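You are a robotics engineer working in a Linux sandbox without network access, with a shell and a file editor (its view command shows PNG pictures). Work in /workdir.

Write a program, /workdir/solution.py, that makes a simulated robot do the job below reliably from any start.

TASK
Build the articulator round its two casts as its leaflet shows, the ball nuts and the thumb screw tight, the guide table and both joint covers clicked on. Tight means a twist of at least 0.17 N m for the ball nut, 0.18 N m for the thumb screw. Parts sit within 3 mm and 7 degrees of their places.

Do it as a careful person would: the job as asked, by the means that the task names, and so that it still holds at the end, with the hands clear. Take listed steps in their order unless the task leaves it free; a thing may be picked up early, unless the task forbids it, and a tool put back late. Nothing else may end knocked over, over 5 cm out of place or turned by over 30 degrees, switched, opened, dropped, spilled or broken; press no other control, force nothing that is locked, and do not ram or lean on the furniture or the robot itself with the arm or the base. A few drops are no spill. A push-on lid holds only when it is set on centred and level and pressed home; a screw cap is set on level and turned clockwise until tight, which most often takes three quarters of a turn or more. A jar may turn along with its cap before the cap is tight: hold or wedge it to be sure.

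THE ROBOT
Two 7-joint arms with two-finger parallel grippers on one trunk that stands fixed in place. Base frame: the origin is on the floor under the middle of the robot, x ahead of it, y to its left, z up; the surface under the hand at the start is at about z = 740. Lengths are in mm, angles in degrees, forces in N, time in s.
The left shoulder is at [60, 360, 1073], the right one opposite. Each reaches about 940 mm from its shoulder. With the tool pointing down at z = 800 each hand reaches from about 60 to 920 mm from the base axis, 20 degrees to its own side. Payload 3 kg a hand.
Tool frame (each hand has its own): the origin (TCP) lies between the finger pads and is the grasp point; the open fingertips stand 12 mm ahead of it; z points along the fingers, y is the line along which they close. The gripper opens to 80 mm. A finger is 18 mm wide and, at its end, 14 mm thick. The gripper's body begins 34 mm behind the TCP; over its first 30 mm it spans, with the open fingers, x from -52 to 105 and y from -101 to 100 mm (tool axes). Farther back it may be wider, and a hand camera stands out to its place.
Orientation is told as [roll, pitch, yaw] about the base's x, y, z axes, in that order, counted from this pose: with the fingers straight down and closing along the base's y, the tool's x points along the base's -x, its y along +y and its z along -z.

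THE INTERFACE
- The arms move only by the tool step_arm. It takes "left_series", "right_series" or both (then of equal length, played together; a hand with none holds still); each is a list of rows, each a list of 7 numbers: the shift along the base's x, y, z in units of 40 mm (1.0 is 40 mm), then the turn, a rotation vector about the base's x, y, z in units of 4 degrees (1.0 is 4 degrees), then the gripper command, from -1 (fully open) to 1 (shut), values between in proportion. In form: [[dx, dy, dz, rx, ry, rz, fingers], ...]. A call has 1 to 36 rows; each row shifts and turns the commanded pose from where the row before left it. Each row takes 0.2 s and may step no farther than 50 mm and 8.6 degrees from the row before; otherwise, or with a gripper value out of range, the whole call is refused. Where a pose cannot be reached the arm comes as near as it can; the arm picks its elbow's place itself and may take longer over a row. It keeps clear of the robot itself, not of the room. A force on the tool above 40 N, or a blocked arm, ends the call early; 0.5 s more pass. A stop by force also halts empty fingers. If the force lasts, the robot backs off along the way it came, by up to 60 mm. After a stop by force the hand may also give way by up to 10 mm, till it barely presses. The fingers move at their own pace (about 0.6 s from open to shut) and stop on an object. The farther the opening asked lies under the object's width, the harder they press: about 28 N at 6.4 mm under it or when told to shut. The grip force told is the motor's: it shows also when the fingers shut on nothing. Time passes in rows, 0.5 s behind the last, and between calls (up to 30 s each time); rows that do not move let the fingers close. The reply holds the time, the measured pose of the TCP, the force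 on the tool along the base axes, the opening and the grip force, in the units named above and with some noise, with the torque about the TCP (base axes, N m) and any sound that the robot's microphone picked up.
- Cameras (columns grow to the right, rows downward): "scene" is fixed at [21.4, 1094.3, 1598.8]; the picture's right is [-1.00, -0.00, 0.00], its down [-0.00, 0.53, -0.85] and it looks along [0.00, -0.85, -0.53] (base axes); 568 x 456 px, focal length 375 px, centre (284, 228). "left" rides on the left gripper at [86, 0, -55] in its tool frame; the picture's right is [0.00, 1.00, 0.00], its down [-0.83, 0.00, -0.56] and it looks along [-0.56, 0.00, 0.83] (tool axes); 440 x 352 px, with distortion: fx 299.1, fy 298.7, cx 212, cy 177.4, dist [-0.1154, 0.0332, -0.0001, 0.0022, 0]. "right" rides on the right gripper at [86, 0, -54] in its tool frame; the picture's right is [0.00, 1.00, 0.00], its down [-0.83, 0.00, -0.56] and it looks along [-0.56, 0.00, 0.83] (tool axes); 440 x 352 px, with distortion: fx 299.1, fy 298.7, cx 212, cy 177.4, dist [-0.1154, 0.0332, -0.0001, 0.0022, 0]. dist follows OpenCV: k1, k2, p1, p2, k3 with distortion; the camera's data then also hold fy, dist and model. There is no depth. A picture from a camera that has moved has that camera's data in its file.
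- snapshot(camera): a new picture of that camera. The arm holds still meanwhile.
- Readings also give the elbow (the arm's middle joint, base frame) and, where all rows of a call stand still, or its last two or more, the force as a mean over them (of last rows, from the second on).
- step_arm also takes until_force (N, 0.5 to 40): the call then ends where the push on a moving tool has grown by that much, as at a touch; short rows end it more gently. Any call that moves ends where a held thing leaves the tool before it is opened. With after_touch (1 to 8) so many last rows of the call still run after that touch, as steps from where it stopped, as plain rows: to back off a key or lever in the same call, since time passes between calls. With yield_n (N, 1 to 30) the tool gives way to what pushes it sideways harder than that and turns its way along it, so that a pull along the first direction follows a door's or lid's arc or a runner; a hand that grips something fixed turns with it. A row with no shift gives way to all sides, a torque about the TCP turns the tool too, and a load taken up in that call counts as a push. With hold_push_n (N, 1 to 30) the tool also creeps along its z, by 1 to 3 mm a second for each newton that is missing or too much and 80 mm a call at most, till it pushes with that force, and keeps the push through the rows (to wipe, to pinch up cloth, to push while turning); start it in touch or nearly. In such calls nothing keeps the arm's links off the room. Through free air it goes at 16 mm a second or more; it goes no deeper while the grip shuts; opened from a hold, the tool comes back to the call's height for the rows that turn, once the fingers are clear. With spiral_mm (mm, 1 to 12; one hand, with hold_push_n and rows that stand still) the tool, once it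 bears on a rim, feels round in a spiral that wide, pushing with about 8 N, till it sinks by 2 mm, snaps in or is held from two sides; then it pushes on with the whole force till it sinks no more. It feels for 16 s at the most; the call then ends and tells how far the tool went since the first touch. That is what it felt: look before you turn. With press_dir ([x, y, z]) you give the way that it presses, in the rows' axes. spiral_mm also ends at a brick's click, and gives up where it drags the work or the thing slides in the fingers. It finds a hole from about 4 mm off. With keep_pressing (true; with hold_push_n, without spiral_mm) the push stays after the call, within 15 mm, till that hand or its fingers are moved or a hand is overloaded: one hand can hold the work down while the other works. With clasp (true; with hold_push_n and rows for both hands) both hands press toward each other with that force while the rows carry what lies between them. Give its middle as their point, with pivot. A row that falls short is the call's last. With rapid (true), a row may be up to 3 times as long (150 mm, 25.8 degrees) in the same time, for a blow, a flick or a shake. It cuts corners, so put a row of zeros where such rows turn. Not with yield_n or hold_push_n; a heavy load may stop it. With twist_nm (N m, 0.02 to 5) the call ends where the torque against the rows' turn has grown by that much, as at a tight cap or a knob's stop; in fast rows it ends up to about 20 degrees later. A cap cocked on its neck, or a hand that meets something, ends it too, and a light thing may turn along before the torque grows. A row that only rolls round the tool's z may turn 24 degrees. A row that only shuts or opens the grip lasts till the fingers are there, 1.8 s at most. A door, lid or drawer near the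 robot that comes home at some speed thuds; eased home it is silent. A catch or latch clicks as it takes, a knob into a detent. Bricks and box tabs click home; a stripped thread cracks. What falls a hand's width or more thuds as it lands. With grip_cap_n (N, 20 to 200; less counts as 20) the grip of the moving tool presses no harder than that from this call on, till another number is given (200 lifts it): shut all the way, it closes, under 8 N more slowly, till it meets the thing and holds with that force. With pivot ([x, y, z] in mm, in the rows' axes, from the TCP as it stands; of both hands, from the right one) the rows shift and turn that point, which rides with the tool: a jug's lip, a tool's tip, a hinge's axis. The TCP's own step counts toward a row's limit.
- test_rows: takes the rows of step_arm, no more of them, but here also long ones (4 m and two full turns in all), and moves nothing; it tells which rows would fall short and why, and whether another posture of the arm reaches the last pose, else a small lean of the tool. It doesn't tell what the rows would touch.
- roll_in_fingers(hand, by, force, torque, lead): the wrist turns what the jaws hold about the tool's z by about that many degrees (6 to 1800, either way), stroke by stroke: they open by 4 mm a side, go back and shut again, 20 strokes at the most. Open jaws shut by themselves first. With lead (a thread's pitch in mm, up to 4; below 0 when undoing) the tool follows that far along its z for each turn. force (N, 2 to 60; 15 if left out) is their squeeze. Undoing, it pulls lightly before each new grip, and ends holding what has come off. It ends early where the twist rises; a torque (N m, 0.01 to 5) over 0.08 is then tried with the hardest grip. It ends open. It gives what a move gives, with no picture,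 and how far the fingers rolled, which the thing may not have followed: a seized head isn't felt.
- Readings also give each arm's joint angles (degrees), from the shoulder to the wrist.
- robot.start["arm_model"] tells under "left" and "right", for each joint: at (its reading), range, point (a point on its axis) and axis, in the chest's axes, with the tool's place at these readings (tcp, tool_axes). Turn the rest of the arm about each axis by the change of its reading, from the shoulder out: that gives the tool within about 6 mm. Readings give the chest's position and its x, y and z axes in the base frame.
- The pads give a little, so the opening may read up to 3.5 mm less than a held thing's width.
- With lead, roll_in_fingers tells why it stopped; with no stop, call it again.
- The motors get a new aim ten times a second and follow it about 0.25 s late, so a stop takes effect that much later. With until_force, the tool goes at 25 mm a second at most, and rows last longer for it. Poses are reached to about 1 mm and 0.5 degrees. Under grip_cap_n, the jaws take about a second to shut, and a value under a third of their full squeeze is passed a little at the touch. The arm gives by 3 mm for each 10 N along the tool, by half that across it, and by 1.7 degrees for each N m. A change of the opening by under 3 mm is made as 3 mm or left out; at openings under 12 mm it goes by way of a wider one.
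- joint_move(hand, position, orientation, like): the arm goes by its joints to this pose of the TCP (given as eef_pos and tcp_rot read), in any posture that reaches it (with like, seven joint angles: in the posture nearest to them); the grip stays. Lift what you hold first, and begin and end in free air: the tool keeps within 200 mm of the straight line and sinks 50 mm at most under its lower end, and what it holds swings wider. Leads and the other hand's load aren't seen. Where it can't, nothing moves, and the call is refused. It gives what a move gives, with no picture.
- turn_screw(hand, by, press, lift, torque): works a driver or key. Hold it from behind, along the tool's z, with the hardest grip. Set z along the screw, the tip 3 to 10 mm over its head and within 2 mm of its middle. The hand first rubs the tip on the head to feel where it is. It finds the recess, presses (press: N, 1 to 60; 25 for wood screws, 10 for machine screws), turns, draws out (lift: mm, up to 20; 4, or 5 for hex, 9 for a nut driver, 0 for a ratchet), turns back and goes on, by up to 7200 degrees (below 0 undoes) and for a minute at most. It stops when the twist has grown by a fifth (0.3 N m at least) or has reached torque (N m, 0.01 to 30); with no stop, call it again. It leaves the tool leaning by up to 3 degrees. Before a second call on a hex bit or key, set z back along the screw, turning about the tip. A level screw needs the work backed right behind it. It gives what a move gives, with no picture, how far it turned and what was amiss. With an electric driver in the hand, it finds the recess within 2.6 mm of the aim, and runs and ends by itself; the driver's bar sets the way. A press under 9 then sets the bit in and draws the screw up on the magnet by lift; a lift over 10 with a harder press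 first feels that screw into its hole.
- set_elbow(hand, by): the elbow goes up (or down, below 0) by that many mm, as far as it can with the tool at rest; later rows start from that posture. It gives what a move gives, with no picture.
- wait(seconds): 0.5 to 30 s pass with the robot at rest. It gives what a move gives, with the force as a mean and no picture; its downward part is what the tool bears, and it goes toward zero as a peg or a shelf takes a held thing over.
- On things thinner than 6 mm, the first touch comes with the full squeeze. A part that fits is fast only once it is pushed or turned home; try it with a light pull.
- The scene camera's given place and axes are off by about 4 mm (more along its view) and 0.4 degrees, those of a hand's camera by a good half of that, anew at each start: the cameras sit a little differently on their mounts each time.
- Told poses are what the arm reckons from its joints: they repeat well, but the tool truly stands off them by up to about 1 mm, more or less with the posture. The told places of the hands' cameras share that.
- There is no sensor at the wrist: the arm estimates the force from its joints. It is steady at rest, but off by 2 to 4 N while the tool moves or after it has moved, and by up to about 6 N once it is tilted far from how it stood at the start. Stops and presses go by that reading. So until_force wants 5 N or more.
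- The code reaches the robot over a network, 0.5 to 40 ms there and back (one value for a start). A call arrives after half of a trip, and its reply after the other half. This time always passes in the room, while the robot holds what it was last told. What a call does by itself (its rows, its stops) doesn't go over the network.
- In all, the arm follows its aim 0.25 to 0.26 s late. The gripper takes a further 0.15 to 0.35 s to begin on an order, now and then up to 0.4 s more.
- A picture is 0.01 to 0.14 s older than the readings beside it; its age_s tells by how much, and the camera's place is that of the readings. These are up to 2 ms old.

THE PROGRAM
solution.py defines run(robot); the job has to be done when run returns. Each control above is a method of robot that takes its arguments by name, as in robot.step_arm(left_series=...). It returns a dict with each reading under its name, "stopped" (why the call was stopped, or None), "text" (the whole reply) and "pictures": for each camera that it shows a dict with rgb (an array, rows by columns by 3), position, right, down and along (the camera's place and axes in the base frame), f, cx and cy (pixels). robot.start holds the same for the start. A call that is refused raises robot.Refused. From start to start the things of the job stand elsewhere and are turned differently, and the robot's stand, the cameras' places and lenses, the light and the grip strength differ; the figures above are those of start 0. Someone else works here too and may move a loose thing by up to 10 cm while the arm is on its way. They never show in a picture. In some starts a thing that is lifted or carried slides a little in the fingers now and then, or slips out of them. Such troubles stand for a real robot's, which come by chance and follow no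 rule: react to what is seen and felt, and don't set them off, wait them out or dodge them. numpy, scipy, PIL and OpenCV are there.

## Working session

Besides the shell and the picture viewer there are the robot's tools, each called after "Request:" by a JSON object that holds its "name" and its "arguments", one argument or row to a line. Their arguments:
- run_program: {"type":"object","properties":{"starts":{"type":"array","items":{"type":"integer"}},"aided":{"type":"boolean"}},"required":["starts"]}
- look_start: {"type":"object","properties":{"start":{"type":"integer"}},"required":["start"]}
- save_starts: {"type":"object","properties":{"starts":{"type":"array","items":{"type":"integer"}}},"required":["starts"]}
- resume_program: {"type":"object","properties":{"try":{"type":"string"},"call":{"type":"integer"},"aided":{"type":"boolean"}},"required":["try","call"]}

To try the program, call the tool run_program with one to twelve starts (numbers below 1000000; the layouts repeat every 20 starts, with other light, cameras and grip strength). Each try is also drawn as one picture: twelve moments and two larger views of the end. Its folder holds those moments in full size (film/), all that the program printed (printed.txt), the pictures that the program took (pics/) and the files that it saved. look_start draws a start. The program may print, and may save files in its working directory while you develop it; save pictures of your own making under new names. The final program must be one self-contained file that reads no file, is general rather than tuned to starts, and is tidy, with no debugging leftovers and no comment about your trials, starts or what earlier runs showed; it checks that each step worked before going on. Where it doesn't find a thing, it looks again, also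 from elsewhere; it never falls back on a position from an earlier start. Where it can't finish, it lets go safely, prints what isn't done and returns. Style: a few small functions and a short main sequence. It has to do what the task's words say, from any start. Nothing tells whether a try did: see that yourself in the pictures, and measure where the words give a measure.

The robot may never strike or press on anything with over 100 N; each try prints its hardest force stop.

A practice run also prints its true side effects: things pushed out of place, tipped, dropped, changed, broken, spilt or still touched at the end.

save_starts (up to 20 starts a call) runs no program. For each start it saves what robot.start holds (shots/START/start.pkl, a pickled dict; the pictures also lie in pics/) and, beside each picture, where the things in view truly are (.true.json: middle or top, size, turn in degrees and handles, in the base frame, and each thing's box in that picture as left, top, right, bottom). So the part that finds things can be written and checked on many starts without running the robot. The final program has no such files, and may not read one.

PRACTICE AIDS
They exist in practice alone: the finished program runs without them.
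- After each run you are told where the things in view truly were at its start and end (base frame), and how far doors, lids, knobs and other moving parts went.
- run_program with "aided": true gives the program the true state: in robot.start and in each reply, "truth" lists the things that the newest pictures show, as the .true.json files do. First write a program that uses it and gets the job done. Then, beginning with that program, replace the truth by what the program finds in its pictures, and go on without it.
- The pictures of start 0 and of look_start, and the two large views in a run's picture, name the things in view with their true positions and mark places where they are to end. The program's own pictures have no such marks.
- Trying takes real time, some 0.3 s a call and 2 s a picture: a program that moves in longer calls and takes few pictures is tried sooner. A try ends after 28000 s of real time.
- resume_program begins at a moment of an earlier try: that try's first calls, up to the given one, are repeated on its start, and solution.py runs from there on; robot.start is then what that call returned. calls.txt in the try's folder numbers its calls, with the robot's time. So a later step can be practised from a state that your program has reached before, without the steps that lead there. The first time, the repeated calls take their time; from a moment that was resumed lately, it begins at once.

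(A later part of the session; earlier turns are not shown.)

```bash
cd /workdir && wc -l src/* && cat src/40_arm.py
```

```text
Run 033 (aided 100-111): 10 of 12 died at chart (memory?); 106 built; 108 failed at nut (228 N hit after setback!)
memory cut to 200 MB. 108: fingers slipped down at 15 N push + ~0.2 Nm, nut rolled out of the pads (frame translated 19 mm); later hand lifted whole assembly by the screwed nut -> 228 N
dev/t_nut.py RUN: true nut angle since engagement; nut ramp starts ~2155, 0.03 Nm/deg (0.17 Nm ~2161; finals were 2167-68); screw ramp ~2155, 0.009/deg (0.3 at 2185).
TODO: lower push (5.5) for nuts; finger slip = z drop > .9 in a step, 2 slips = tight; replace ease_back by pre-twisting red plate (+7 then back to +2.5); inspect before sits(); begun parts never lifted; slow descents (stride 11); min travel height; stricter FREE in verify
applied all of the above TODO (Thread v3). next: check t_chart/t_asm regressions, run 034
  254 src/10_geometry.py
  110 src/20_parts.py
   55 src/25_kinds.py
  158 src/30_vision.py
  187 src/35_search.py
  196 src/40_arm.py
  119 src/50_bench.py
  164 src/60_plan.py
  110 src/70_look.py
  101 src/75_carry.py
  110 src/77_fasten.py
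  134 src/80_main.py
 1698 total


# ---------------------------------------------------------------- the arms

DOWN = frame(np.diag([-1.0, 1.0, -1.0]))
WIDE = 80.0
WRIST = 207.0
REACH = 713.0


class Setback(Exception):
    """A step did not go as planned. It may name a thing that has to be looked for."""

    def __init__(self, reason, missing=None):
        super().__init__(reason)
        self.missing = missing


def finger_shape(opening):
    shape = Shape(3)
    for side in (-1, 1):
        shape.box((-10, 10), (side * (opening / 2 - 0.5), side * (opening / 2 + 15)), (-8, 11.5))
        shape.solid([(x, side * (opening / 2 + y), z) for x in (-12, 12) for y, z in ((6, -6), (17, -5), (14, -37), (28, -37))])
    return shape


@lru_cache(maxsize=None)
def hand_shape(opening):
    """Fingers, body, the box at its side, the camera, its stalk, and the wrist."""
    shape = finger_shape(opening)
    shape.solid([(side * x, y, z) for side in (-1, 1) for y in (-103, 103) for x, z in ((20, -34), (30, -100), (25, -130))])
    shape.box((-53, -20), (-20, 20), (-88, -43))
    shape.solid([(x, y, z) for y in (-15, 15) for x, z in ((73, -61), (97, -45), (114, -69), (90, -86))])
    shape.solid([(x, y, z) for y in (-6, 6) for x, z in ((25, -83), (25, -99), (85, -60), (85, -76))])
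    return shape.prism(circle(47, count=12), -260, -98, (0, 0))


def pad_edges():
    """The dark finger pads' outline as the hand's camera sees it, with the gripper wide open."""
    shape = Shape(1)
    for side in ((1, 1, 1), (1, -1, 1)):
        for line in ([(8.7, 48.5, 9.88), (8.7, 41.2, 9.7)], [(8.7, 49.46, 8.5), (8.7, 49.51, -2.8)],
                     [(7, 49.4, -4.36), (-7, 48.43, -5.35)], [(-8.7, 47.5, -5.45), (-8.7, 41.3, -5.26)]):
            shape.edge(np.array(line) * side)
    return shape


def lean_of(pose):
    """The rotation vector that takes a tool from pointing straight down to its direction."""
    axis = np.cross(-UP, pose[:3, 2])
    return unit(axis) * np.arctan2(norm(axis), -pose[2, 2])


def heading_of(pose):
    return yaw_of(moved(pose, np.r_[0, 0, 0, -lean_of(pose)]) @ DOWN)


def tool_pose(origin, heading, lean=(0, 0, 0)):
    return moved(turn('z', heading) @ DOWN, np.r_[origin, lean])


class Arm:
    def __init__(self, robot, side):
        self.robot, self.side, self.sign = robot, side, 1 if side == 'left' else -1
        self.reply, self.opening = robot.start, WIDE
        self.aim, self.readings = self.pose, 3
        self.other, self.held, self.grip, self.snaps, self.cramped = None, None, None, 0, False
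        self.rest = tool_pose((330, 640 * self.sign, 1010), 0)
        self.shoulder = np.add(robot.start['chest position'], robot.start['arm_model'][side]['point'][0])
        data = robot.start['pictures'][side]
        axes = Rotation.from_matrix(np.c_[data['right'], data['down'], data['along']]).as_matrix()
        self.mount = inv(self.pose) @ frame(axes, data['position'])

    def reading(self, name):
        return np.array(self.reply[f'{self.side}_{name}'])

    @property
    def pose(self):
        axes = Rotation.from_euler('xyz', self.reading('tcp_rot'), degrees=True).as_matrix()
        return frame(axes, self.reading('eef_pos')) @ DOWN

    @property
    def parked(self):
        return apart(self.aim, self.rest)[0] < 20

    def look(self):
        data = self.robot.snapshot(camera=self.side)['pictures'][self.side]
        return Picture(data, self.pose, self.mount, finger_shape(self.reading('grip_width')))

    def calibrate(self, pictures):
        """Finds how the camera sits on its mount from where the open finger pads show in the pictures' mean."""
        rgb = sum(np.float32(picture.data['rgb']) for picture in pictures) / len(pictures)
        mean, pads = Picture({**pictures[0].data, 'rgb': rgb}, np.eye(4), self.mount, None), pad_edges()
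        across = np.arange(-7, 7.1, 0.5)
        steps = np.array(list(itertools.product(across, across, range(-14, 15)))) @ self.mount[:3, :3].T
        slope = norm(np.stack(np.gradient(cv2.GaussianBlur(mean.rgb.mean(-1), (0, 0), 1)), -1))
        best = np.argmax([np.sqrt(sample(slope, mean.project(pads.edges[::2, :3] + some[:, None])[0]).clip(0)).sum(1)
                          for some in np.split(steps, len(across))])
        seen = fit(pads, shift(*steps[best]), [mean], (9, 9, 9, 0.01, 0.01, 1), pivot=frame(self.mount[:3, :3]))
        self.mount = inv(seen) @ self.mount
        for picture in pictures:
            picture.pose = picture.tool @ self.mount

    def stretch(self, pose):
        """How far the arm reaches out for a pose, or for the same pose lifted clear of the bench."""
        out = pose[:3, 3] - WRIST * pose[:3, 2] - self.shoulder
        return np.hypot(max(abs(out[2]), 130), norm(out[:2]) - 88)

    def forearm(self, pose):
        """Roughly the forearm's direction."""
        out = pose[:3, 3] - WRIST * pose[:3, 2] - self.shoulder
        return 0.6 * out - UP * np.sqrt(max(326 ** 2 - (0.45 * self.stretch(pose)) ** 2, 0))

    def forearm_end(self, pose):
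        """The middle of the joint that stands out beside the wrist."""
        axis = pose[:3, 2]
        return pose[:3, 3] - WRIST * axis + 88 * unit(np.cross(axis, np.cross(axis, self.forearm(pose))))

    def middle(self, pose):
        """The heading at which the wrist is in the middle of its range."""
        x, y, _ = Rotation.from_rotvec(-lean_of(pose)).apply(self.forearm(pose))
        return np.degrees(np.arctan2(y, x)) - 45 * self.sign

    def heading(self, pose):
        """The tool's heading, counted through the turns that the wrist allows."""
        middle = self.middle(pose)
        return middle + wrap(heading_of(pose) - middle)

    def strain(self, pose):
        """A cost that grows toward the arm's limits, and is infinite beyond them."""
        stretch, twist = self.stretch(pose), abs(wrap(heading_of(pose) - self.middle(pose)))
        return np.inf if stretch > REACH or twist > 150 else 0.01 * max(stretch - 620, 0) + (twist / 150) ** 2

    def in_reach(self, pose):
        """The pose, drawn toward the shoulder as far as that is needed."""
        inward = unit((self.shoulder - pose[:3, 3])[:2])
        return shift(*inward * 1.1 * max(self.stretch(pose) - REACH, 0)) @ pose

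    def line(self, start, end, stride=45.0):
        """The poses from start to end, a row apart and slowing down at both ends."""
        first, last = (np.r_[pose[:3, 3], self.heading(pose), lean_of(pose)] for pose in (start, end))
        change = last - first
        rows = max(norm(change[:3]) / stride, (abs(change[3]) + np.degrees(norm(change[4:]))) / 8.3)
        pace = np.r_[0.4, np.ones(int(rows)), 0.45, 0.15]
        states = first + np.outer(np.cumsum(pace) / pace.sum(), change)
        return [self.in_reach(tool_pose(state[:3], state[3], state[4:])) for state in states[:-1]] + [end]

    def follow(self, poses, **options):
        """Moves through the poses, one a row. Returns why it stopped early, or None."""
        for first in range(0, len(poses), 36):
            chunk = poses[first:first + 36]
            steps = [step_between(a, b) for a, b in zip([self.aim] + chunk, chunk)]
            rows = [np.r_[step[:3] / 40, np.degrees(step[3:]) / 4, 1 - 2 * self.opening / WIDE].tolist() for step in steps]
            try:
                self.reply = self.robot.step_arm(**{f'{self.side}_series': rows}, **options)
            except self.robot.Refused as refusal:
                raise Setback(f'a move was refused ({refusal})') from refusal
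            self.aim = chunk[-1]
            self.snaps += 'snap' in self.reply['text']
            short = 'out of reach' in self.reply['text']
            self.cramped |= short
            stopped = self.reply['stopped'] or short and 'a place was out of reach'
            if stopped or 'hold_push_n' in options:
                self.reckon(afresh=True)
                if stopped and 'asked' not in stopped and 'spiral_mm' not in options:
                    raise Setback(stopped)
                return stopped

    def reckon(self, afresh=False):
        """The commanded pose isn't told, so it is estimated as a running mean of the readings."""
        self.readings = 1 if afresh else min(self.readings + 1, 5)
        self.aim = moved(self.aim, step_between(self.aim, self.pose) / self.readings)

    def move(self, *goals, stride=45.0, **options):
        """Moves in straight lines; down among the things on the bench slowly, so that an unforeseen touch stays gentle."""
        legs = [self.line(start, end, min(stride, 11) if end[2, 3] < min(start[2, 3] - 5, BENCH + 200) else stride)
                for start, end in zip((self.aim, *goals), goals)]
        stopped = self.follow(sum(legs, []), **options)
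        if not options:
            self.reckon()
        return stopped

    def unwind(self):
        """Brings a parked arm whose joints have run into their ends back into an easy posture."""
        easy = (45 * self.sign, -20, 0, 145, 0, 55, 45 * self.sign)
        try:
            self.reply = self.robot.joint_move(hand=self.side, position=self.rest[:3, 3].tolist(), orientation=[0, 0, 0], like=easy)
        except self.robot.Refused as refusal:
            print(f'The {self.side} arm keeps its posture ({refusal}).')
        self.cramped = False
        self.reckon(afresh=True)

    def set_fingers(self, opening, force=200):
        self.opening = float(np.clip(opening, 0, WIDE))
        self.follow([self.aim], grip_cap_n=force)
        return self.reading('grip_width')
```

```bash
cd /workdir && cat src/70_look.py src/75_carry.py
```

```text
# ---------------------------------------------------------------- looking

SURVEY_ROWS = [(424, 970, 0, 24), (670, 980, 0, 14), (758, 975, 180, -20)]  # the tool's x, z, heading and pitch
SURVEY_COLUMNS = {'left': (290, 150, 10), 'right': (-440, -280, -130)}


def park(bench, arm):
    if not arm.parked:
        arm.move(*route(arm, arm.rest, bench.obstacles(arm.held)))


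def travel(bench, arm, goal):
    """Moves an arm over the things on the bench to a pose, once the other arm is out of its way."""
    park(bench, arm.other)
    bench.arms = [arm, arm.other]
    if arm.cramped:
        park(bench, arm)
        arm.unwind()
    arm.move(*route(arm, goal, bench.obstacles(arm.held)))


def look_from(bench, arm, poses):
    pictures = []
    for pose in poses:
        travel(bench, arm, pose)
        pictures.append(arm.look())
    return pictures


def stations(arm):
    return [tool_pose((x, y, z), heading, (0, np.radians(pitch), 0))
            for row, (x, z, heading, pitch) in enumerate(SURVEY_ROWS) for y in SURVEY_COLUMNS[arm.side][::(-1) ** row]]


def survey(bench):
    """Looks over the whole bench with both hands."""
    pictures = []
    for arm in bench.arms:
        arm.opening = WIDE
        own = look_from(bench, arm, stations(arm))
        arm.calibrate(own)
        pictures += own
    bench.chart(pictures)
    bench.gauge = None


def around(part, pictures):
    return Overview(pictures, part.centre[:2].round() - 176, part.centre[:2].round() + 176)


def relocate(bench, part):
    """Looks for a part around where it was last, and then all over the bench."""
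    if part.pose is not None:
        centre, pictures = part.centre[:2], []
        for arm in bench.arms:
            arm.opening = WIDE
            pictures += look_from(bench, arm, [pose for pose in stations(arm) if all(abs(pose[:2, 3] - centre) < (300, 170))])
        if pictures and bench.search(around(part, pictures), part):
            return
    survey(bench)


def inspect(bench, arm):
    """Measures the lower frame anew. Returns the two pictures taken for that."""
    base = bench.base
    top = max(thing.kind.shape.heights(thing.pose)[1] for thing in bench.built)
    poses = [arm.in_reach(tool_pose((*base.pose[:2, 3], top + 88), heading - 20 * arm.sign)) for heading in (-50, 50)]
    pictures = look_from(bench, arm, sorted(poses, key=lambda pose: abs(arm.heading(pose) - arm.heading(arm.aim))))
    merit, pose = best_fit(base.kind.shape, [base.pose], pictures, ON_BENCH, bench.others(base))
    if merit < 0.47 and bench.search(around(base, pictures), base):
        merit, pose = best_fit(base.kind.shape, [base.pose, pose], pictures, ON_BENCH, bench.others(base))
    if merit < 0.32:
        raise Setback('the lower frame is not where it stood', base)
    bench.note(base, pose)
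    bench.gauge = arm
    return pictures


def confirm_frame(bench, arm, picture):
    """Makes sure, past a held part, that the articulator still stands where it was measured."""
    others = bench.others(arm.held, *bench.built) + [(arm.held.kind.shape, picture.tool @ inv(arm.grip.tool))]
    merit, pose = best_fit(assembled(bench.built).shape, [bench.base.pose], [picture], ON_BENCH, others)
    if merit < 0.25 or apart(pose @ arm.held.seat, bench.base.pose @ arm.held.seat)[0] > 3:
        raise Setback('the lower frame is not where it stood', bench.base)


def recheck(bench, part, pictures):
    """Refines a loose part's pose from close by, and makes sure that it still lies there."""
    kind, others = part.kind, bench.others(part)
    pose = settle(kind.shape, fit(kind.shape, part.pose, pictures, ON_BENCH, others), pictures, others)
    if credit(kind, pose, pictures[-1:], others) < 0.15 or norm(carry(pose, kind.shape.middle) - part.centre) > 7:
        raise Setback(f'the {kind.name} is not where it lay')
    part.pose = pose if kind.period else unspun(pose, part.pose)


def regard(arm, picture):
    """Checks how the held part sits in the fingers, and takes note if it has slid. A round one stays in the pads' grooves."""
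    kind, tool = arm.held.kind, picture.tool
    expected = tool @ inv(arm.grip.tool)
    steady = best_fit(kind.shape, [expected], [picture], (0.1, 0.1, 0.1, 0.1, 0.2, 0.2), pivot=tool)[0]
    if kind.period:
        guesses = [tool @ turn('y', tip) @ shift(z=slide) @ inv(arm.grip.tool) for tip in (0, -8, 8) for slide in (0, 3)]
        merit, seen = best_fit(kind.shape, guesses, [picture], IN_HAND, pivot=tool)
    else:
        guesses = [expected @ shift(z=slide) for slide in (0, -3, -6, 3)]
        merit, seen = best_fit(kind.shape, guesses, [picture], IN_GROOVE, pivot=expected)
    if merit > 1.15 * steady + 0.04:
        arm.grip = replace(arm.grip, tool=inv(seen) @ tool)


# ---------------------------------------------------------------- taking and setting down

def pinch(arm, part, grip):
    """Shuts the fingers on a part, and takes note of how it sits between them."""
    if abs(arm.set_fingers(0, part.kind.squeeze) - grip.width + 1) > 3.5:
        arm.set_fingers(grip.width + 12)
        raise Setback('the fingers missed it')
    arm.held, arm.grip = part, grip


def note_grip(arm, pose):
    """Takes note of the held part's pose. The pads' grooves align a round part and partly centre it."""
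    tool = inv(pose) @ arm.pose
    if not arm.held.kind.period:
        x, _, z = carry(inv(arm.grip.tool), tool[:3, 3])
        tool = arm.grip.tool @ shift(x * arm.grip.width / 50, 0, z)
    arm.grip = replace(arm.grip, tool=tool)


def close_in(arm, *goals):
    if arm.move(*goals, until_force=10) and apart(arm.pose, goals[-1])[0] > 1.5 and arm.move(goals[-1], until_force=10):
        raise Setback('the hand met something on its way')


def pick(bench, planner, arm, grip):
    part = planner.part
    arm.opening = planner.room(part.pose @ grip.tool, grip.width)[1]
    pictures = look_from(bench, arm, [shift(z=65) @ part.pose @ grip.tool])
    recheck(bench, part, pictures)
    close_in(arm, shift(z=50) @ part.pose @ grip.tool, part.pose @ grip.tool)
    recheck(bench, part, pictures + [arm.look()])
    if apart(arm.pose, part.pose @ grip.tool)[0] > 1.2:
        arm.move(part.pose @ grip.tool)
    pinch(arm, part, grip)
    part.pose = fit(part.kind.shape, part.pose, [arm.look()], ON_BENCH, bench.others(part))
    note_grip(arm, part.pose)


def hand_over(bench, planner, giver):
    """Turns the held part over by passing it to the other hand."""
    receiver, part, shape = giver.other, giver.held, giver.held.kind.shape
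    grip = need(planner.passing(giver.grip, receiver, giver), 'the other hand can get no hold of it')
    giving = meeting(giver, giver.grip, receiver, grip)[1]
    travel(bench, giver, beside_meeting(giver))
    giver.move(giving)
    regard(giver, giver.look())
    pose, fingers = giver.pose @ inv(giver.grip.tool), [(finger_shape(giver.grip.width), giver.pose)]
    receiver.opening = finger_room(pose @ grip.tool, grip.width, carry(giver.pose, hand_shape(giver.grip.width).skin))[1]
    receiver.move(beside_meeting(receiver), pose @ grip.tool @ shift(z=-45))
    pictures = []
    for freedom in ((2, 2, 2, 0.01, 0.01, 0.01), (3, 3, 3, 0.5, 0.5, 0.5)):
        pictures.append(receiver.look())
        pose = fit(shape, pose, pictures, freedom, fingers, pivot=pose @ grip.tool)
        close_in(receiver, pose @ grip.tool)
    pinch(receiver, part, grip)
    note_grip(receiver, pose)
    giver.held = None
    giver.set_fingers(giver.grip.width + 14)
    giver.move(giver.aim @ shift(z=-70), beside_meeting(giver), stride=30)
    park(bench, giver)
    receiver.move(beside_meeting(receiver))
    return receiver


def fetch(bench, planner, arm, grip):
    """Picks the part up. Returns the arm that then holds it the right way up."""
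    pick(bench, planner, arm, grip)
    return hand_over(bench, planner, arm) if planner.turns_over(grip) else arm


def set_down(bench, planner, arm):
    """Carries the held part over its place and lowers it until it rests there."""
    part, entry = arm.held, planner.entry
    place = need(planner.placing(arm, arm.grip), 'it cannot be set down from this grip')
    picture, = look_from(bench, arm, [shift(z=entry + 12) @ place @ arm.grip.tool])
    regard(arm, picture)
    if not planner.aside:
        confirm_frame(bench, arm, picture)
    goal, slack = place @ arm.grip.tool, np.clip(entry / 4, 2, 8)
    arm.move(shift(z=entry + 3) @ goal, stride=4)
    for force in (8, 12):
        arm.move(shift(z=-5) @ goal, stride=2 if entry < 22 else 5, until_force=force)
        if arm.pose[2, 3] < goal[2, 3] + slack:
            break
    else:
        arm.follow([arm.aim] * 3, hold_push_n=9, spiral_mm=3)
        arm.move(shift(z=4) @ arm.aim)
        arm.reckon(afresh=True)
    if not -3.5 < arm.pose[2, 3] - goal[2, 3] < slack + 0.5:
        raise Setback('it does not come to rest in its place')
    part.pose, arm.held = place, None


def let_go(arm):
    """Takes the push off the hand, so that it doesn't drop when the fingers open, and draws it back."""
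    arm.follow([shift(z=arm.pose[2, 3] - arm.aim[2, 3]) @ arm.aim])
    arm.held = None
    arm.set_fingers(max(arm.reading('grip_width') + 7, arm.opening))
    arm.move(arm.in_reach(shift(z=45) @ arm.aim), stride=15)
```

```bash
cd /workdir && cat src/77_fasten.py src/80_main.py; cat dev/ed.py dev/build.py dev/hooks.py
```

```text
# ---------------------------------------------------------------- fastening

HALF_STROKE = 135
PRESS = 5.5  # mm that the hand is told to go deeper, for a push of about 10 N
TIGHT = 0.2  # N m
FREE_TURN, MOST_TURN = 2070, 3300  # degrees that a thread surely runs freely, and at most


def click_home(arm, snaps):
    """Presses the held part harder and harder until one more snap has been heard."""
    start = shift(z=arm.pose[2, 3] - arm.aim[2, 3]) @ arm.aim
    for depth in np.arange(5, 21, 2):
        if arm.snaps == snaps and arm.reading('ft_force')[2] < 31:
            arm.follow([shift(z=-depth) @ start] * 2)
    if arm.snaps == snaps:
        raise Setback('it has not clicked')


class Thread:
    """Turns a pinched nut or screw down its thread of 1 mm pitch. The hand bears down on it to hold the work on the bench."""

    def __init__(self, bench, arm, part):
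        self.bench, self.arm, self.part = bench, arm, part
        self.top, self.travel = np.r_[arm.aim[:2, 3], arm.pose[2, 3]], bench.misfit(part)[0]
        self.turned, self.slips, self.twists, self.swings = 0, [], [], []

    @property
    def place(self):
        return self.top - UP * min(self.turned / 360, self.travel)

    @property
    def sag(self):
        return self.place[2] - self.arm.pose[2, 3]

    @property
    def stroke_left(self):
        return self.arm.heading(self.arm.aim) - self.arm.middle(self.arm.aim) + HALF_STROKE

    def twist_exceeds(self, twist, counts):
        """Single readings are noisy and offset, so means of the last few are weighed against those of the free run."""
        free = [0, *self.twists[:14]]
        offset, noise = np.clip(np.median(free), -0.05, 0.1), np.clip(np.std(free), 0.05, 0.1)
        return any(np.mean(self.twists[-count:]) - offset > twist + 2 * noise / np.sqrt(count)
                   for count in counts if count <= len(self.twists))

    @property
    def tight(self):
        """It takes about twice the wanted twist to drag the articulator round, or to make the fingers slip."""
        dragging = len(self.swings) > 1 and max(self.swings[-2:]) <= -1.5 and sum(self.swings[-2:]) <= -5
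        return dragging or sum(self.slips[-8:]) > 2 or self.twist_exceeds(TIGHT, range(2, 13))

    def bear_down(self, depth):
        self.arm.follow([tool_pose(self.place - UP * depth, heading_of(self.arm.aim))])

    def roll(self, degrees, **options):
        count = int(abs(degrees) / 23) + 1
        return self.arm.follow([self.arm.aim @ turn('z', degrees * (k + 1) / count) for k in range(count)], **options)

    def watch(self):
        """Takes note of how the articulator has shifted since the last look. Returns how far it has turned."""
        bench, picture = self.bench, self.arm.look()
        shape, before, others = assembled(bench.built).shape, bench.base.pose, bench.others(*bench.built)
        pose = spun(before, self.top, swing(shape, before, self.top, picture, others))
        pose = fit(shape, pose, [picture], (2, 2, 0.01, 0.01, 0.01, 2), others, pivot=shift(*self.top))
        bench.note(bench.base, pose)
        return wrap(yaw_of(pose) - yaw_of(before))

    def regrip(self):
        self.bear_down(0)
        self.arm.set_fingers(self.arm.grip.width + 11)
        drift = (self.bench.base.pose @ self.part.seat)[:2, 3] - self.top[:2]
        self.top[:2] += drift * (norm(drift) > 2)
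        self.bear_down(-0.6)
        self.roll(self.stroke_left - 2 * HALF_STROKE)
        if abs(self.arm.set_fingers(0) - self.arm.grip.width + 1) > 3:
            raise Setback('the fingers lost it while screwing')

    def advance(self, degrees, **options):
        """One stroke. Returns whether it showed any sign of binding."""
        if self.stroke_left < 5 or self.sag > 1.8:
            self.regrip()
        if abs(self.place[2] - PRESS - self.arm.aim[2, 3]) > 0.5:
            self.bear_down(PRESS)
        stroke, sag = self.stroke_left, self.sag
        stopped = self.roll(min(degrees, stroke), **options)
        self.turned += stroke - self.stroke_left
        slipped = self.sag > sag + 0.7 + degrees / 100
        self.slips.append(slipped)
        self.twists.append(self.arm.reading('torque')[2])
        self.swings.append(self.watch())
        return stopped or slipped or self.swings[-1] <= -1.5 or self.twist_exceeds(0.03, [1])

    def tighten(self, free_turn):
        """Long strokes over the free part of the thread; short ones toward its end and after any sign of binding."""
        wary = 0
        while not self.tight:
            if self.turned > MOST_TURN:
                raise Setback('it does not get tight')
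            if wary or self.turned > free_turn - 15:
                binding = self.advance(7 if wary else 12)
            else:
                binding = self.advance(min(free_turn - self.turned, 2 * HALF_STROKE), twist_nm=0.35)
            wary = 2 if binding else max(wary - 1, 0)


def allow_for_drag(arm, part):
    """The thumb screw will drag the casts clockwise within their play, so the held plate turns them the other way first."""
    arm.follow([spun(arm.aim, part.centre, yaw) for yaw in (2, 4, 6, 7, 7, 7, 5, 2.5)])


# ---------------------------------------------------------------- the job

EASY = 8  # the cost up to which a way of taking a part is good enough


def put_aside(bench, part):
    planner = Planner(bench, part, aside=True)
    arm = fetch(bench, planner, *need(planner.taking(), 'no hand can get at it'))
    set_down(bench, planner, arm)
    let_go(arm)


def boxed_in(bench, part):
    """Whether a part would be much harder to get at once the articulator has grown beside it."""
    if part.pose is None:
        return False
    later = Planner(bench, part, True, bench.obstacles_to_come(part)).taking()[0]
    return later > EASY and later > Planner(bench, part, True).taking()[0] + 4


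def in_the_way(bench, part):
    """The loose parts that lie on a part, lean against it or leave the fingers no room beside it."""
    touching = [other for other in bench.neighbours(part, 1.5) if other.kind.shape.radius < part.kind.shape.radius]
    cost = Planner(bench, part, True).taking()[0]
    if touching or cost < 2 * EASY:
        return touching
    return [other for other in bench.neighbours(part, 100) if other.kind is not PIN
            and Planner(bench, part, True, bench.obstacles(part, other)).taking()[0] < min(cost - EASY, 2 * EASY)][:1]


def make_room(bench, part):
    """Clears the way to a part, and moves it to an easier place if it can't go straight to its seat."""
    for other in in_the_way(bench, part):
        persist(bench, put_aside, other)
    if not Planner(bench, part).taking()[1]:
        put_aside(bench, part)


def install(bench, part):
    """Brings a part to its seat, unless it is there already, and fastens it."""
    sitting, planner = bench.sits(part), Planner(bench, part)
    arm, grip = need(planner.taking(), 'no hand can get at it')
    placer = arm.other if planner.turns_over(grip) else arm
    if bench.gauge is not placer:
        inspect(bench, placer)
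    snaps = placer.snaps
    fetch(bench, planner, arm, grip)
    if not sitting:
        set_down(bench, Planner(bench, part), placer)
    placer.held, part.attached = None, part.kind in THREADED
    if part.kind in THREADED:
        Thread(bench, placer, part).tighten(0 if sitting else FREE_TURN)
    elif part.kind in CLICKED:
        click_home(placer, snaps)
    elif part.kind is UPPER_PLATE:
        allow_for_drag(placer, part)
    let_go(placer)


def verify(bench, part):
    """Looks whether a part that has just been built in sits in its place."""
    kind, part.pose, part.built = part.kind, bench.base.pose @ part.seat, True
    pictures, others = inspect(bench, bench.arms[0]), bench.others(part)
    if kind.proud:
        part.pose = fit(kind.shape, part.pose, pictures, ON_BENCH, others)
    else:
        part.pose = settle(kind.shape, part.pose, pictures, others, part.pose[2, 3])
    part.built = bench.sits(part) and credit(kind, part.pose, pictures, others) > 0.1
    if not part.built:
        raise Setback('it does not sit in its place')


def build_in(bench, part):
    if not bench.gauge:
        inspect(bench, bench.arms[0])
    if not bench.sits(part):
        make_room(bench, part)
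    if part.kind.proud or not bench.sits(part):
        install(bench, part)
    verify(bench, part)


def free_hands(bench):
    """After a setback: sets down what a hand still holds, opens the hands and lifts them."""
    for arm in sorted(bench.arms, key=lambda arm: bool(arm.held)):
        if arm.parked:
            continue
        part = arm.held
        try:
            if part and arm.set_fingers(0, part.kind.squeeze) > 2:
                set_down(bench, Planner(bench, part, aside=True), arm)
        except Setback as setback:
            print(f'Setting the {part.kind.name} down: {setback}.')
        if arm.held:
            part.pose = shift(*arm.pose[:2, 3]) @ resting(part.kind.shape, 0, 0)
        let_go(arm)


def persist(bench, step, part, tries=6):
    """Takes a step with a part. After a setback it looks for what went missing and tries again."""
    missing = None
    for _ in range(tries):
        try:
            for thing in (bench.base, part):
                if thing is missing or thing.pose is None:
                    relocate(bench, thing)
                if thing.pose is None:
                    raise Setback(f'the {thing.kind.name} is nowhere to be seen', thing)
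            return part.built or step(bench, part)
        except Setback as setback:
            print(f'{part.kind.name.capitalize()}: {setback}.')
            missing, bench.gauge = setback.missing or part, None
            free_hands(bench)
    raise Setback(f'gave up on the {part.kind.name}')


def run(robot):
    left, right = Arm(robot, 'left'), Arm(robot, 'right')
    left.other, right.other = right, left
    bench = Bench([left, right])
    try:
        persist(bench, None, bench.base)
        for part in bench.parts:
            if boxed_in(bench, part):
                persist(bench, put_aside, part)
        for part in bench.parts:
            persist(bench, build_in, part)
        park(bench, bench.arms[0])
    except Setback as setback:
        print(f'Stopped: {setback}.')
    undone = [part.kind.name for part in bench.parts if not part.built]
    print(f'Not done: {", ".join(undone)}.' if undone else 'The articulator is built.')
def sub(f,a,b):
    p='/workdir/'+f; s=open(p).read(); assert s.count(a)==1,(f,a,s.count(a)); open(p,'w').write(s.replace(a,b))
def between(f,a,b,new):
    p='/workdir/'+f; s=open(p).read(); i=s.index(a); j=s.index(b,i) if b else len(s); open(p,'w').write(s[:i]+new+s[j:])
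def add(f,new): open('/workdir/'+f,'a').write(new)
"""build.py            dev build;  build.py final;  build.py RUN_DIR CALL [STOP]   dev build resuming at a checkpoint"""
import sys,glob,pickle,base64,zlib
def records(path):
    with open(path,'rb') as f:
        while True:
            try: yield pickle.load(f)
            except EOFError: return
if __name__=='__main__':
    s=''.join(open(f).read() for f in sorted(glob.glob('/workdir/src/*.py'))); a=sys.argv[1:]; R=None
    if len(a)>1:
        S=[c for c in records(f'/workdir/runs/{a[0]}/checks.pkl') if c['n']==int(a[1])][0]; st=pickle.load(open('/workdir/shots/0/start.pkl','rb'))
        S.update(arm_model=st['arm_model'],pictures={h:{k:v for k,v in st['pictures'][h].items() if k!='rgb'} for h in ('left','right')},stop=int(a[2]) if a[2:] else 0)
        R=base64.b64encode(zlib.compress(pickle.dumps(S))).decode()
    if a!=['final']: s+=open('/workdir/dev/hooks.py').read()+f'RESUME = {R!r}\n'
    compile(s,'solution.py','exec'); exec(s,{'__name__':'builtins'}); open('/workdir/solution.py','w').write(s); print(len(s.split('\n')),'lines')


# ================================================================ DEV HOOKS (logging only)
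import pickle, time, builtins, base64, zlib, traceback
np.set_printoptions(suppress=True, linewidth=250, precision=1)
TRUE = {'lower frame':'lower articulator frame','upper frame':'upper articulator frame','crossbar':'articulator crossbar','blue plate':'lower mounting plate','red plate':'upper mounting plate','lower cast':'mounted lower cast','upper cast':'mounted upper cast','wax bite':'wax bite record','guide table':'incisal guide table','pillar':'articulator pillar'}
class D: n = 0; t = 0; truth = []; pics = 0; last = {}; bench = None; tag = []; t0 = time.time(); known = {}
def log(*a):
    with open('log.txt', 'a') as f: builtins.print(f'[{D.n} {D.t:.0f}s p{D.pics}]', *a, file=f)
def print(*a): log('!!', *a); builtins.print(*a)
def dump(name, x):
    with open(name, 'ab') as f: pickle.dump(x, f)
def fmt(P): return f'{P[:3,3]} yaw {yaw_of(P):.1f} tilt {tilt_of(P):.1f}'
def true_of(kind, pose):
    m = carry(pose, kind.shape.middle)
    t = min([t for t in D.truth if t['name'] == TRUE.get(kind.name, kind.name)], key=lambda t: norm(m - t['centre']), default=None)
    return '' if not t else f"TRUE d{t['centre']-m} yaw {wrap(t['yaw']-yaw_of(pose),kind.period) if kind.period else 0:.0f} tilt {t['tilt']}"
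class Spy:
    def __init__(s, r): s.r, s.start, s.Refused = r, r.start, r.Refused
    def __getattr__(s, name):
        def f(**k):
            r = getattr(s.r, name)(**k); D.n += 1; D.t = r.get('time', D.t)
            if name == 'snapshot': D.truth = r.get('truth') or []
            else:
                extra = [l.split(';')[0] for l in r['text'].split('\n') if not l.startswith(('time', 'left_', 'right_', 'chest', 'right joints', 'left joints', 'stops so far')) and 'as much as was asked' not in l]
                if extra: log('   #', *extra)
            return r
        return f
def hook(owner, name, after=None, before=None):
    old = owner[name] if isinstance(owner, dict) else getattr(owner, name)
    def new(*a, **k):
        if before: before(*a, **k)
        D.tag.append(name)
        try: r = old(*a, **k)
        except Setback: 
            if name in ('recheck', 'verify', 'inspect', 'regard', 'confirm_frame'): after(None, *a, **k)
            raise
        finally: D.tag.pop()
        D.last[name] = r
        if after: after(r, *a, **k)
        return r
    owner.__setitem__(name, new) if isinstance(owner, dict) else setattr(owner, name, new)
def state():
    b = D.bench
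    return dict(n=D.n, poses=[t.pose for t in b.things], built=[t.built for t in b.things], gauge=b.gauge and b.gauge.side,
                arms=[dict(side=a.side, aim=a.aim, mount=a.mount, opening=a.opening, held=a.held and b.things.index(a.held), grip=a.grip and vars(a.grip)) for a in b.arms])
def looked(p, arm):
    dump('looks.pkl', dict(i=D.pics, data={k: v for k, v in p.data.items() if k != 'rgb'}, side=arm.side, tool=p.tool, w=float(arm.reading('grip_width')), tag='/'.join(D.tag[-2:]), part=D.last.get('part'), truth=D.truth, state=state())); D.pics += 1
def begun(bench, step, part, *a):
    D.bench = bench; D.last['part'] = bench.things.index(part)
    dump('checks.pkl', dict(state(), scenery=bench.scenery.astype(np.float32), back=bench.back)); log('====', step and part.kind.name, f'real {time.time()-D.t0:.0f}')
G = globals()
hook(Arm, 'look', looked); hook(G, 'persist', None, begun)
for _n in ('credit', 'best_fit', 'support'): hook(G, _n)
for _n in ('relocate', 'put_aside', 'hand_over', 'free_hands'): hook(G, _n, None, lambda *a, n=_n: log(n))
hook(G, 'survey'); hook(Overview, 'find', lambda r, o, kind, *a: log('  find', kind.name, f'{r[0]:.2f}', r[0] and fmt(r[1])) if len(o.pictures) < 18 or r[0] < 0.3 or D.n > 50 else None)
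hook(G, 'pick', lambda r, b, pl, arm, grip: log('  picked w', arm.reading('grip_width'), arm.reading('gripper_force'), 'off', fmt(inv(grip.tool) @ arm.grip.tool)),
     lambda b, pl, arm, grip: log('  pick', arm.side, 'lean', grip.lean, 'at', grip.tool[:3, 3], 'room %.1f %d' % pl.room(pl.part.pose @ grip.tool, grip.width)))
hook(G, 'recheck', lambda r, b, part, P: log(f'  recheck{len(P)} c{D.last["credit"]:.2f}', fmt(part.pose), true_of(part.kind, part.pose)))
def regarded(r, arm, p):
    m, seen = D.last['best_fit']; d = step_between(np.eye(4), inv(p.tool) @ seen @ D.g.tool)
    log(f'  regard {m:.2f} was {support(arm.held.kind.shape, p.tool @ inv(D.g.tool), [p]):.2f} d', d[:3], np.degrees(d[3:]), 'ADOPTED' * (D.g is not arm.grip), 'w', arm.reading('grip_width'), true_of(arm.held.kind, p.tool @ inv(D.g.tool)))
hook(G, 'regard', regarded, lambda arm, p: setattr(D, 'g', arm.grip))
hook(G, 'set_down', lambda r, b, pl, arm: log('  down', arm.pose[:3, 3] - (pl.part.pose @ arm.grip.tool)[:3, 3], 'F', arm.reading('ft_force')))
hook(G, 'inspect', lambda r, b, arm, *a: log(f'  frame {arm.side} {D.last["best_fit"][0]:.2f}', fmt(b.base.pose), true_of(LOWER_FRAME, b.base.pose)))
def verified(r, b, part):
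    log(f'  verify c{D.last["credit"]:.2f}', fmt(inv(b.base.pose @ part.seat) @ part.pose), true_of(part.kind, b.base.pose @ part.seat))
    if D.truth and part.kind in (UPPER_FRAME, SCREW): log('  stack yaws', stack_yaws())
hook(G, 'verify', verified)
hook(G, 'confirm_frame', lambda *a: log(f'  confirm {D.last["best_fit"][0]:.2f}'))
hook(Arm, 'move', lambda r, arm, *a, **k: dump('joints.pkl', (D.n, arm.side, arm.pose, arm.reading('joint angles'), arm.reading('elbow'), arm.heading(arm.pose) - arm.middle(arm.pose))))
hook(Arm, 'unwind', lambda r, arm: log('  unwound', arm.reading('joint angles')))
hook(G, 'click_home', lambda r, arm, s: log('  clicked F', arm.reading('ft_force')))
def stack_yaws():
    T = {t['name']: t['yaw'] for t in D.truth}; f = T.get(TRUE['lower frame'], yaw_of(D.bench.base.pose))
    return [f] + [round(wrap(T[TRUE[k.name]] - f, 180)) if TRUE[k.name] in T else None for k in (LOWER_PLATE, LOWER_CAST, WAX, UPPER_CAST, UPPER_PLATE)]
def advanced(r, t, *a, **k):
    y = stack_yaws()
    log(f'    t {t.turned:.0f} {t.twists[-1]:.2f}' + 'B' * bool(r) + 'slip' * bool(t.slips[-1]), f'sw {t.swings[-1]:.1f} z{t.arm.pose[2,3]-t.place[2]:.1f} F{t.arm.reading("ft_force")[2]:.0f} est {yaw_of(t.bench.base.pose):.1f}', y if t.part.kind is SCREW else y[0], 'TIGHT' * bool(t.tight))
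hook(Thread, 'advance', advanced); hook(Thread, 'regrip', lambda r, t: log('    t R'))
_run = run
def run(robot):
    spy = Spy(robot)
    if RESUME:
        S = pickle.loads(zlib.decompress(base64.b64decode(RESUME))); D.n = S['n']
        robot.start.update(arm_model=S['arm_model'], pictures=S['pictures'])
        def restore(r, b, arms):
            b.scenery, b.back = S['scenery'].astype(float), S['back']; by = {a.side: a for a in arms}; b.arms = [by[a['side']] for a in S['arms']]; b.gauge = by.get(S['gauge'])
            for t, p, k in zip(b.things, S['poses'], S['built']): t.pose, t.built = p, k
            for a, s in zip(b.arms, S['arms']): a.aim, a.mount, a.opening = s['aim'], s['mount'], s['opening']
            b.parts = b.parts[:S['stop']] if S['stop'] else b.parts
        hook(Bench, '__init__', restore)
        if any(S['built'][2:]): G['boxed_in'] = lambda *a: False
    try: _run(spy)
    except Exception: print(traceback.format_exc()[-700:])
    log('end', f'real {time.time()-D.t0:.0f}')
```

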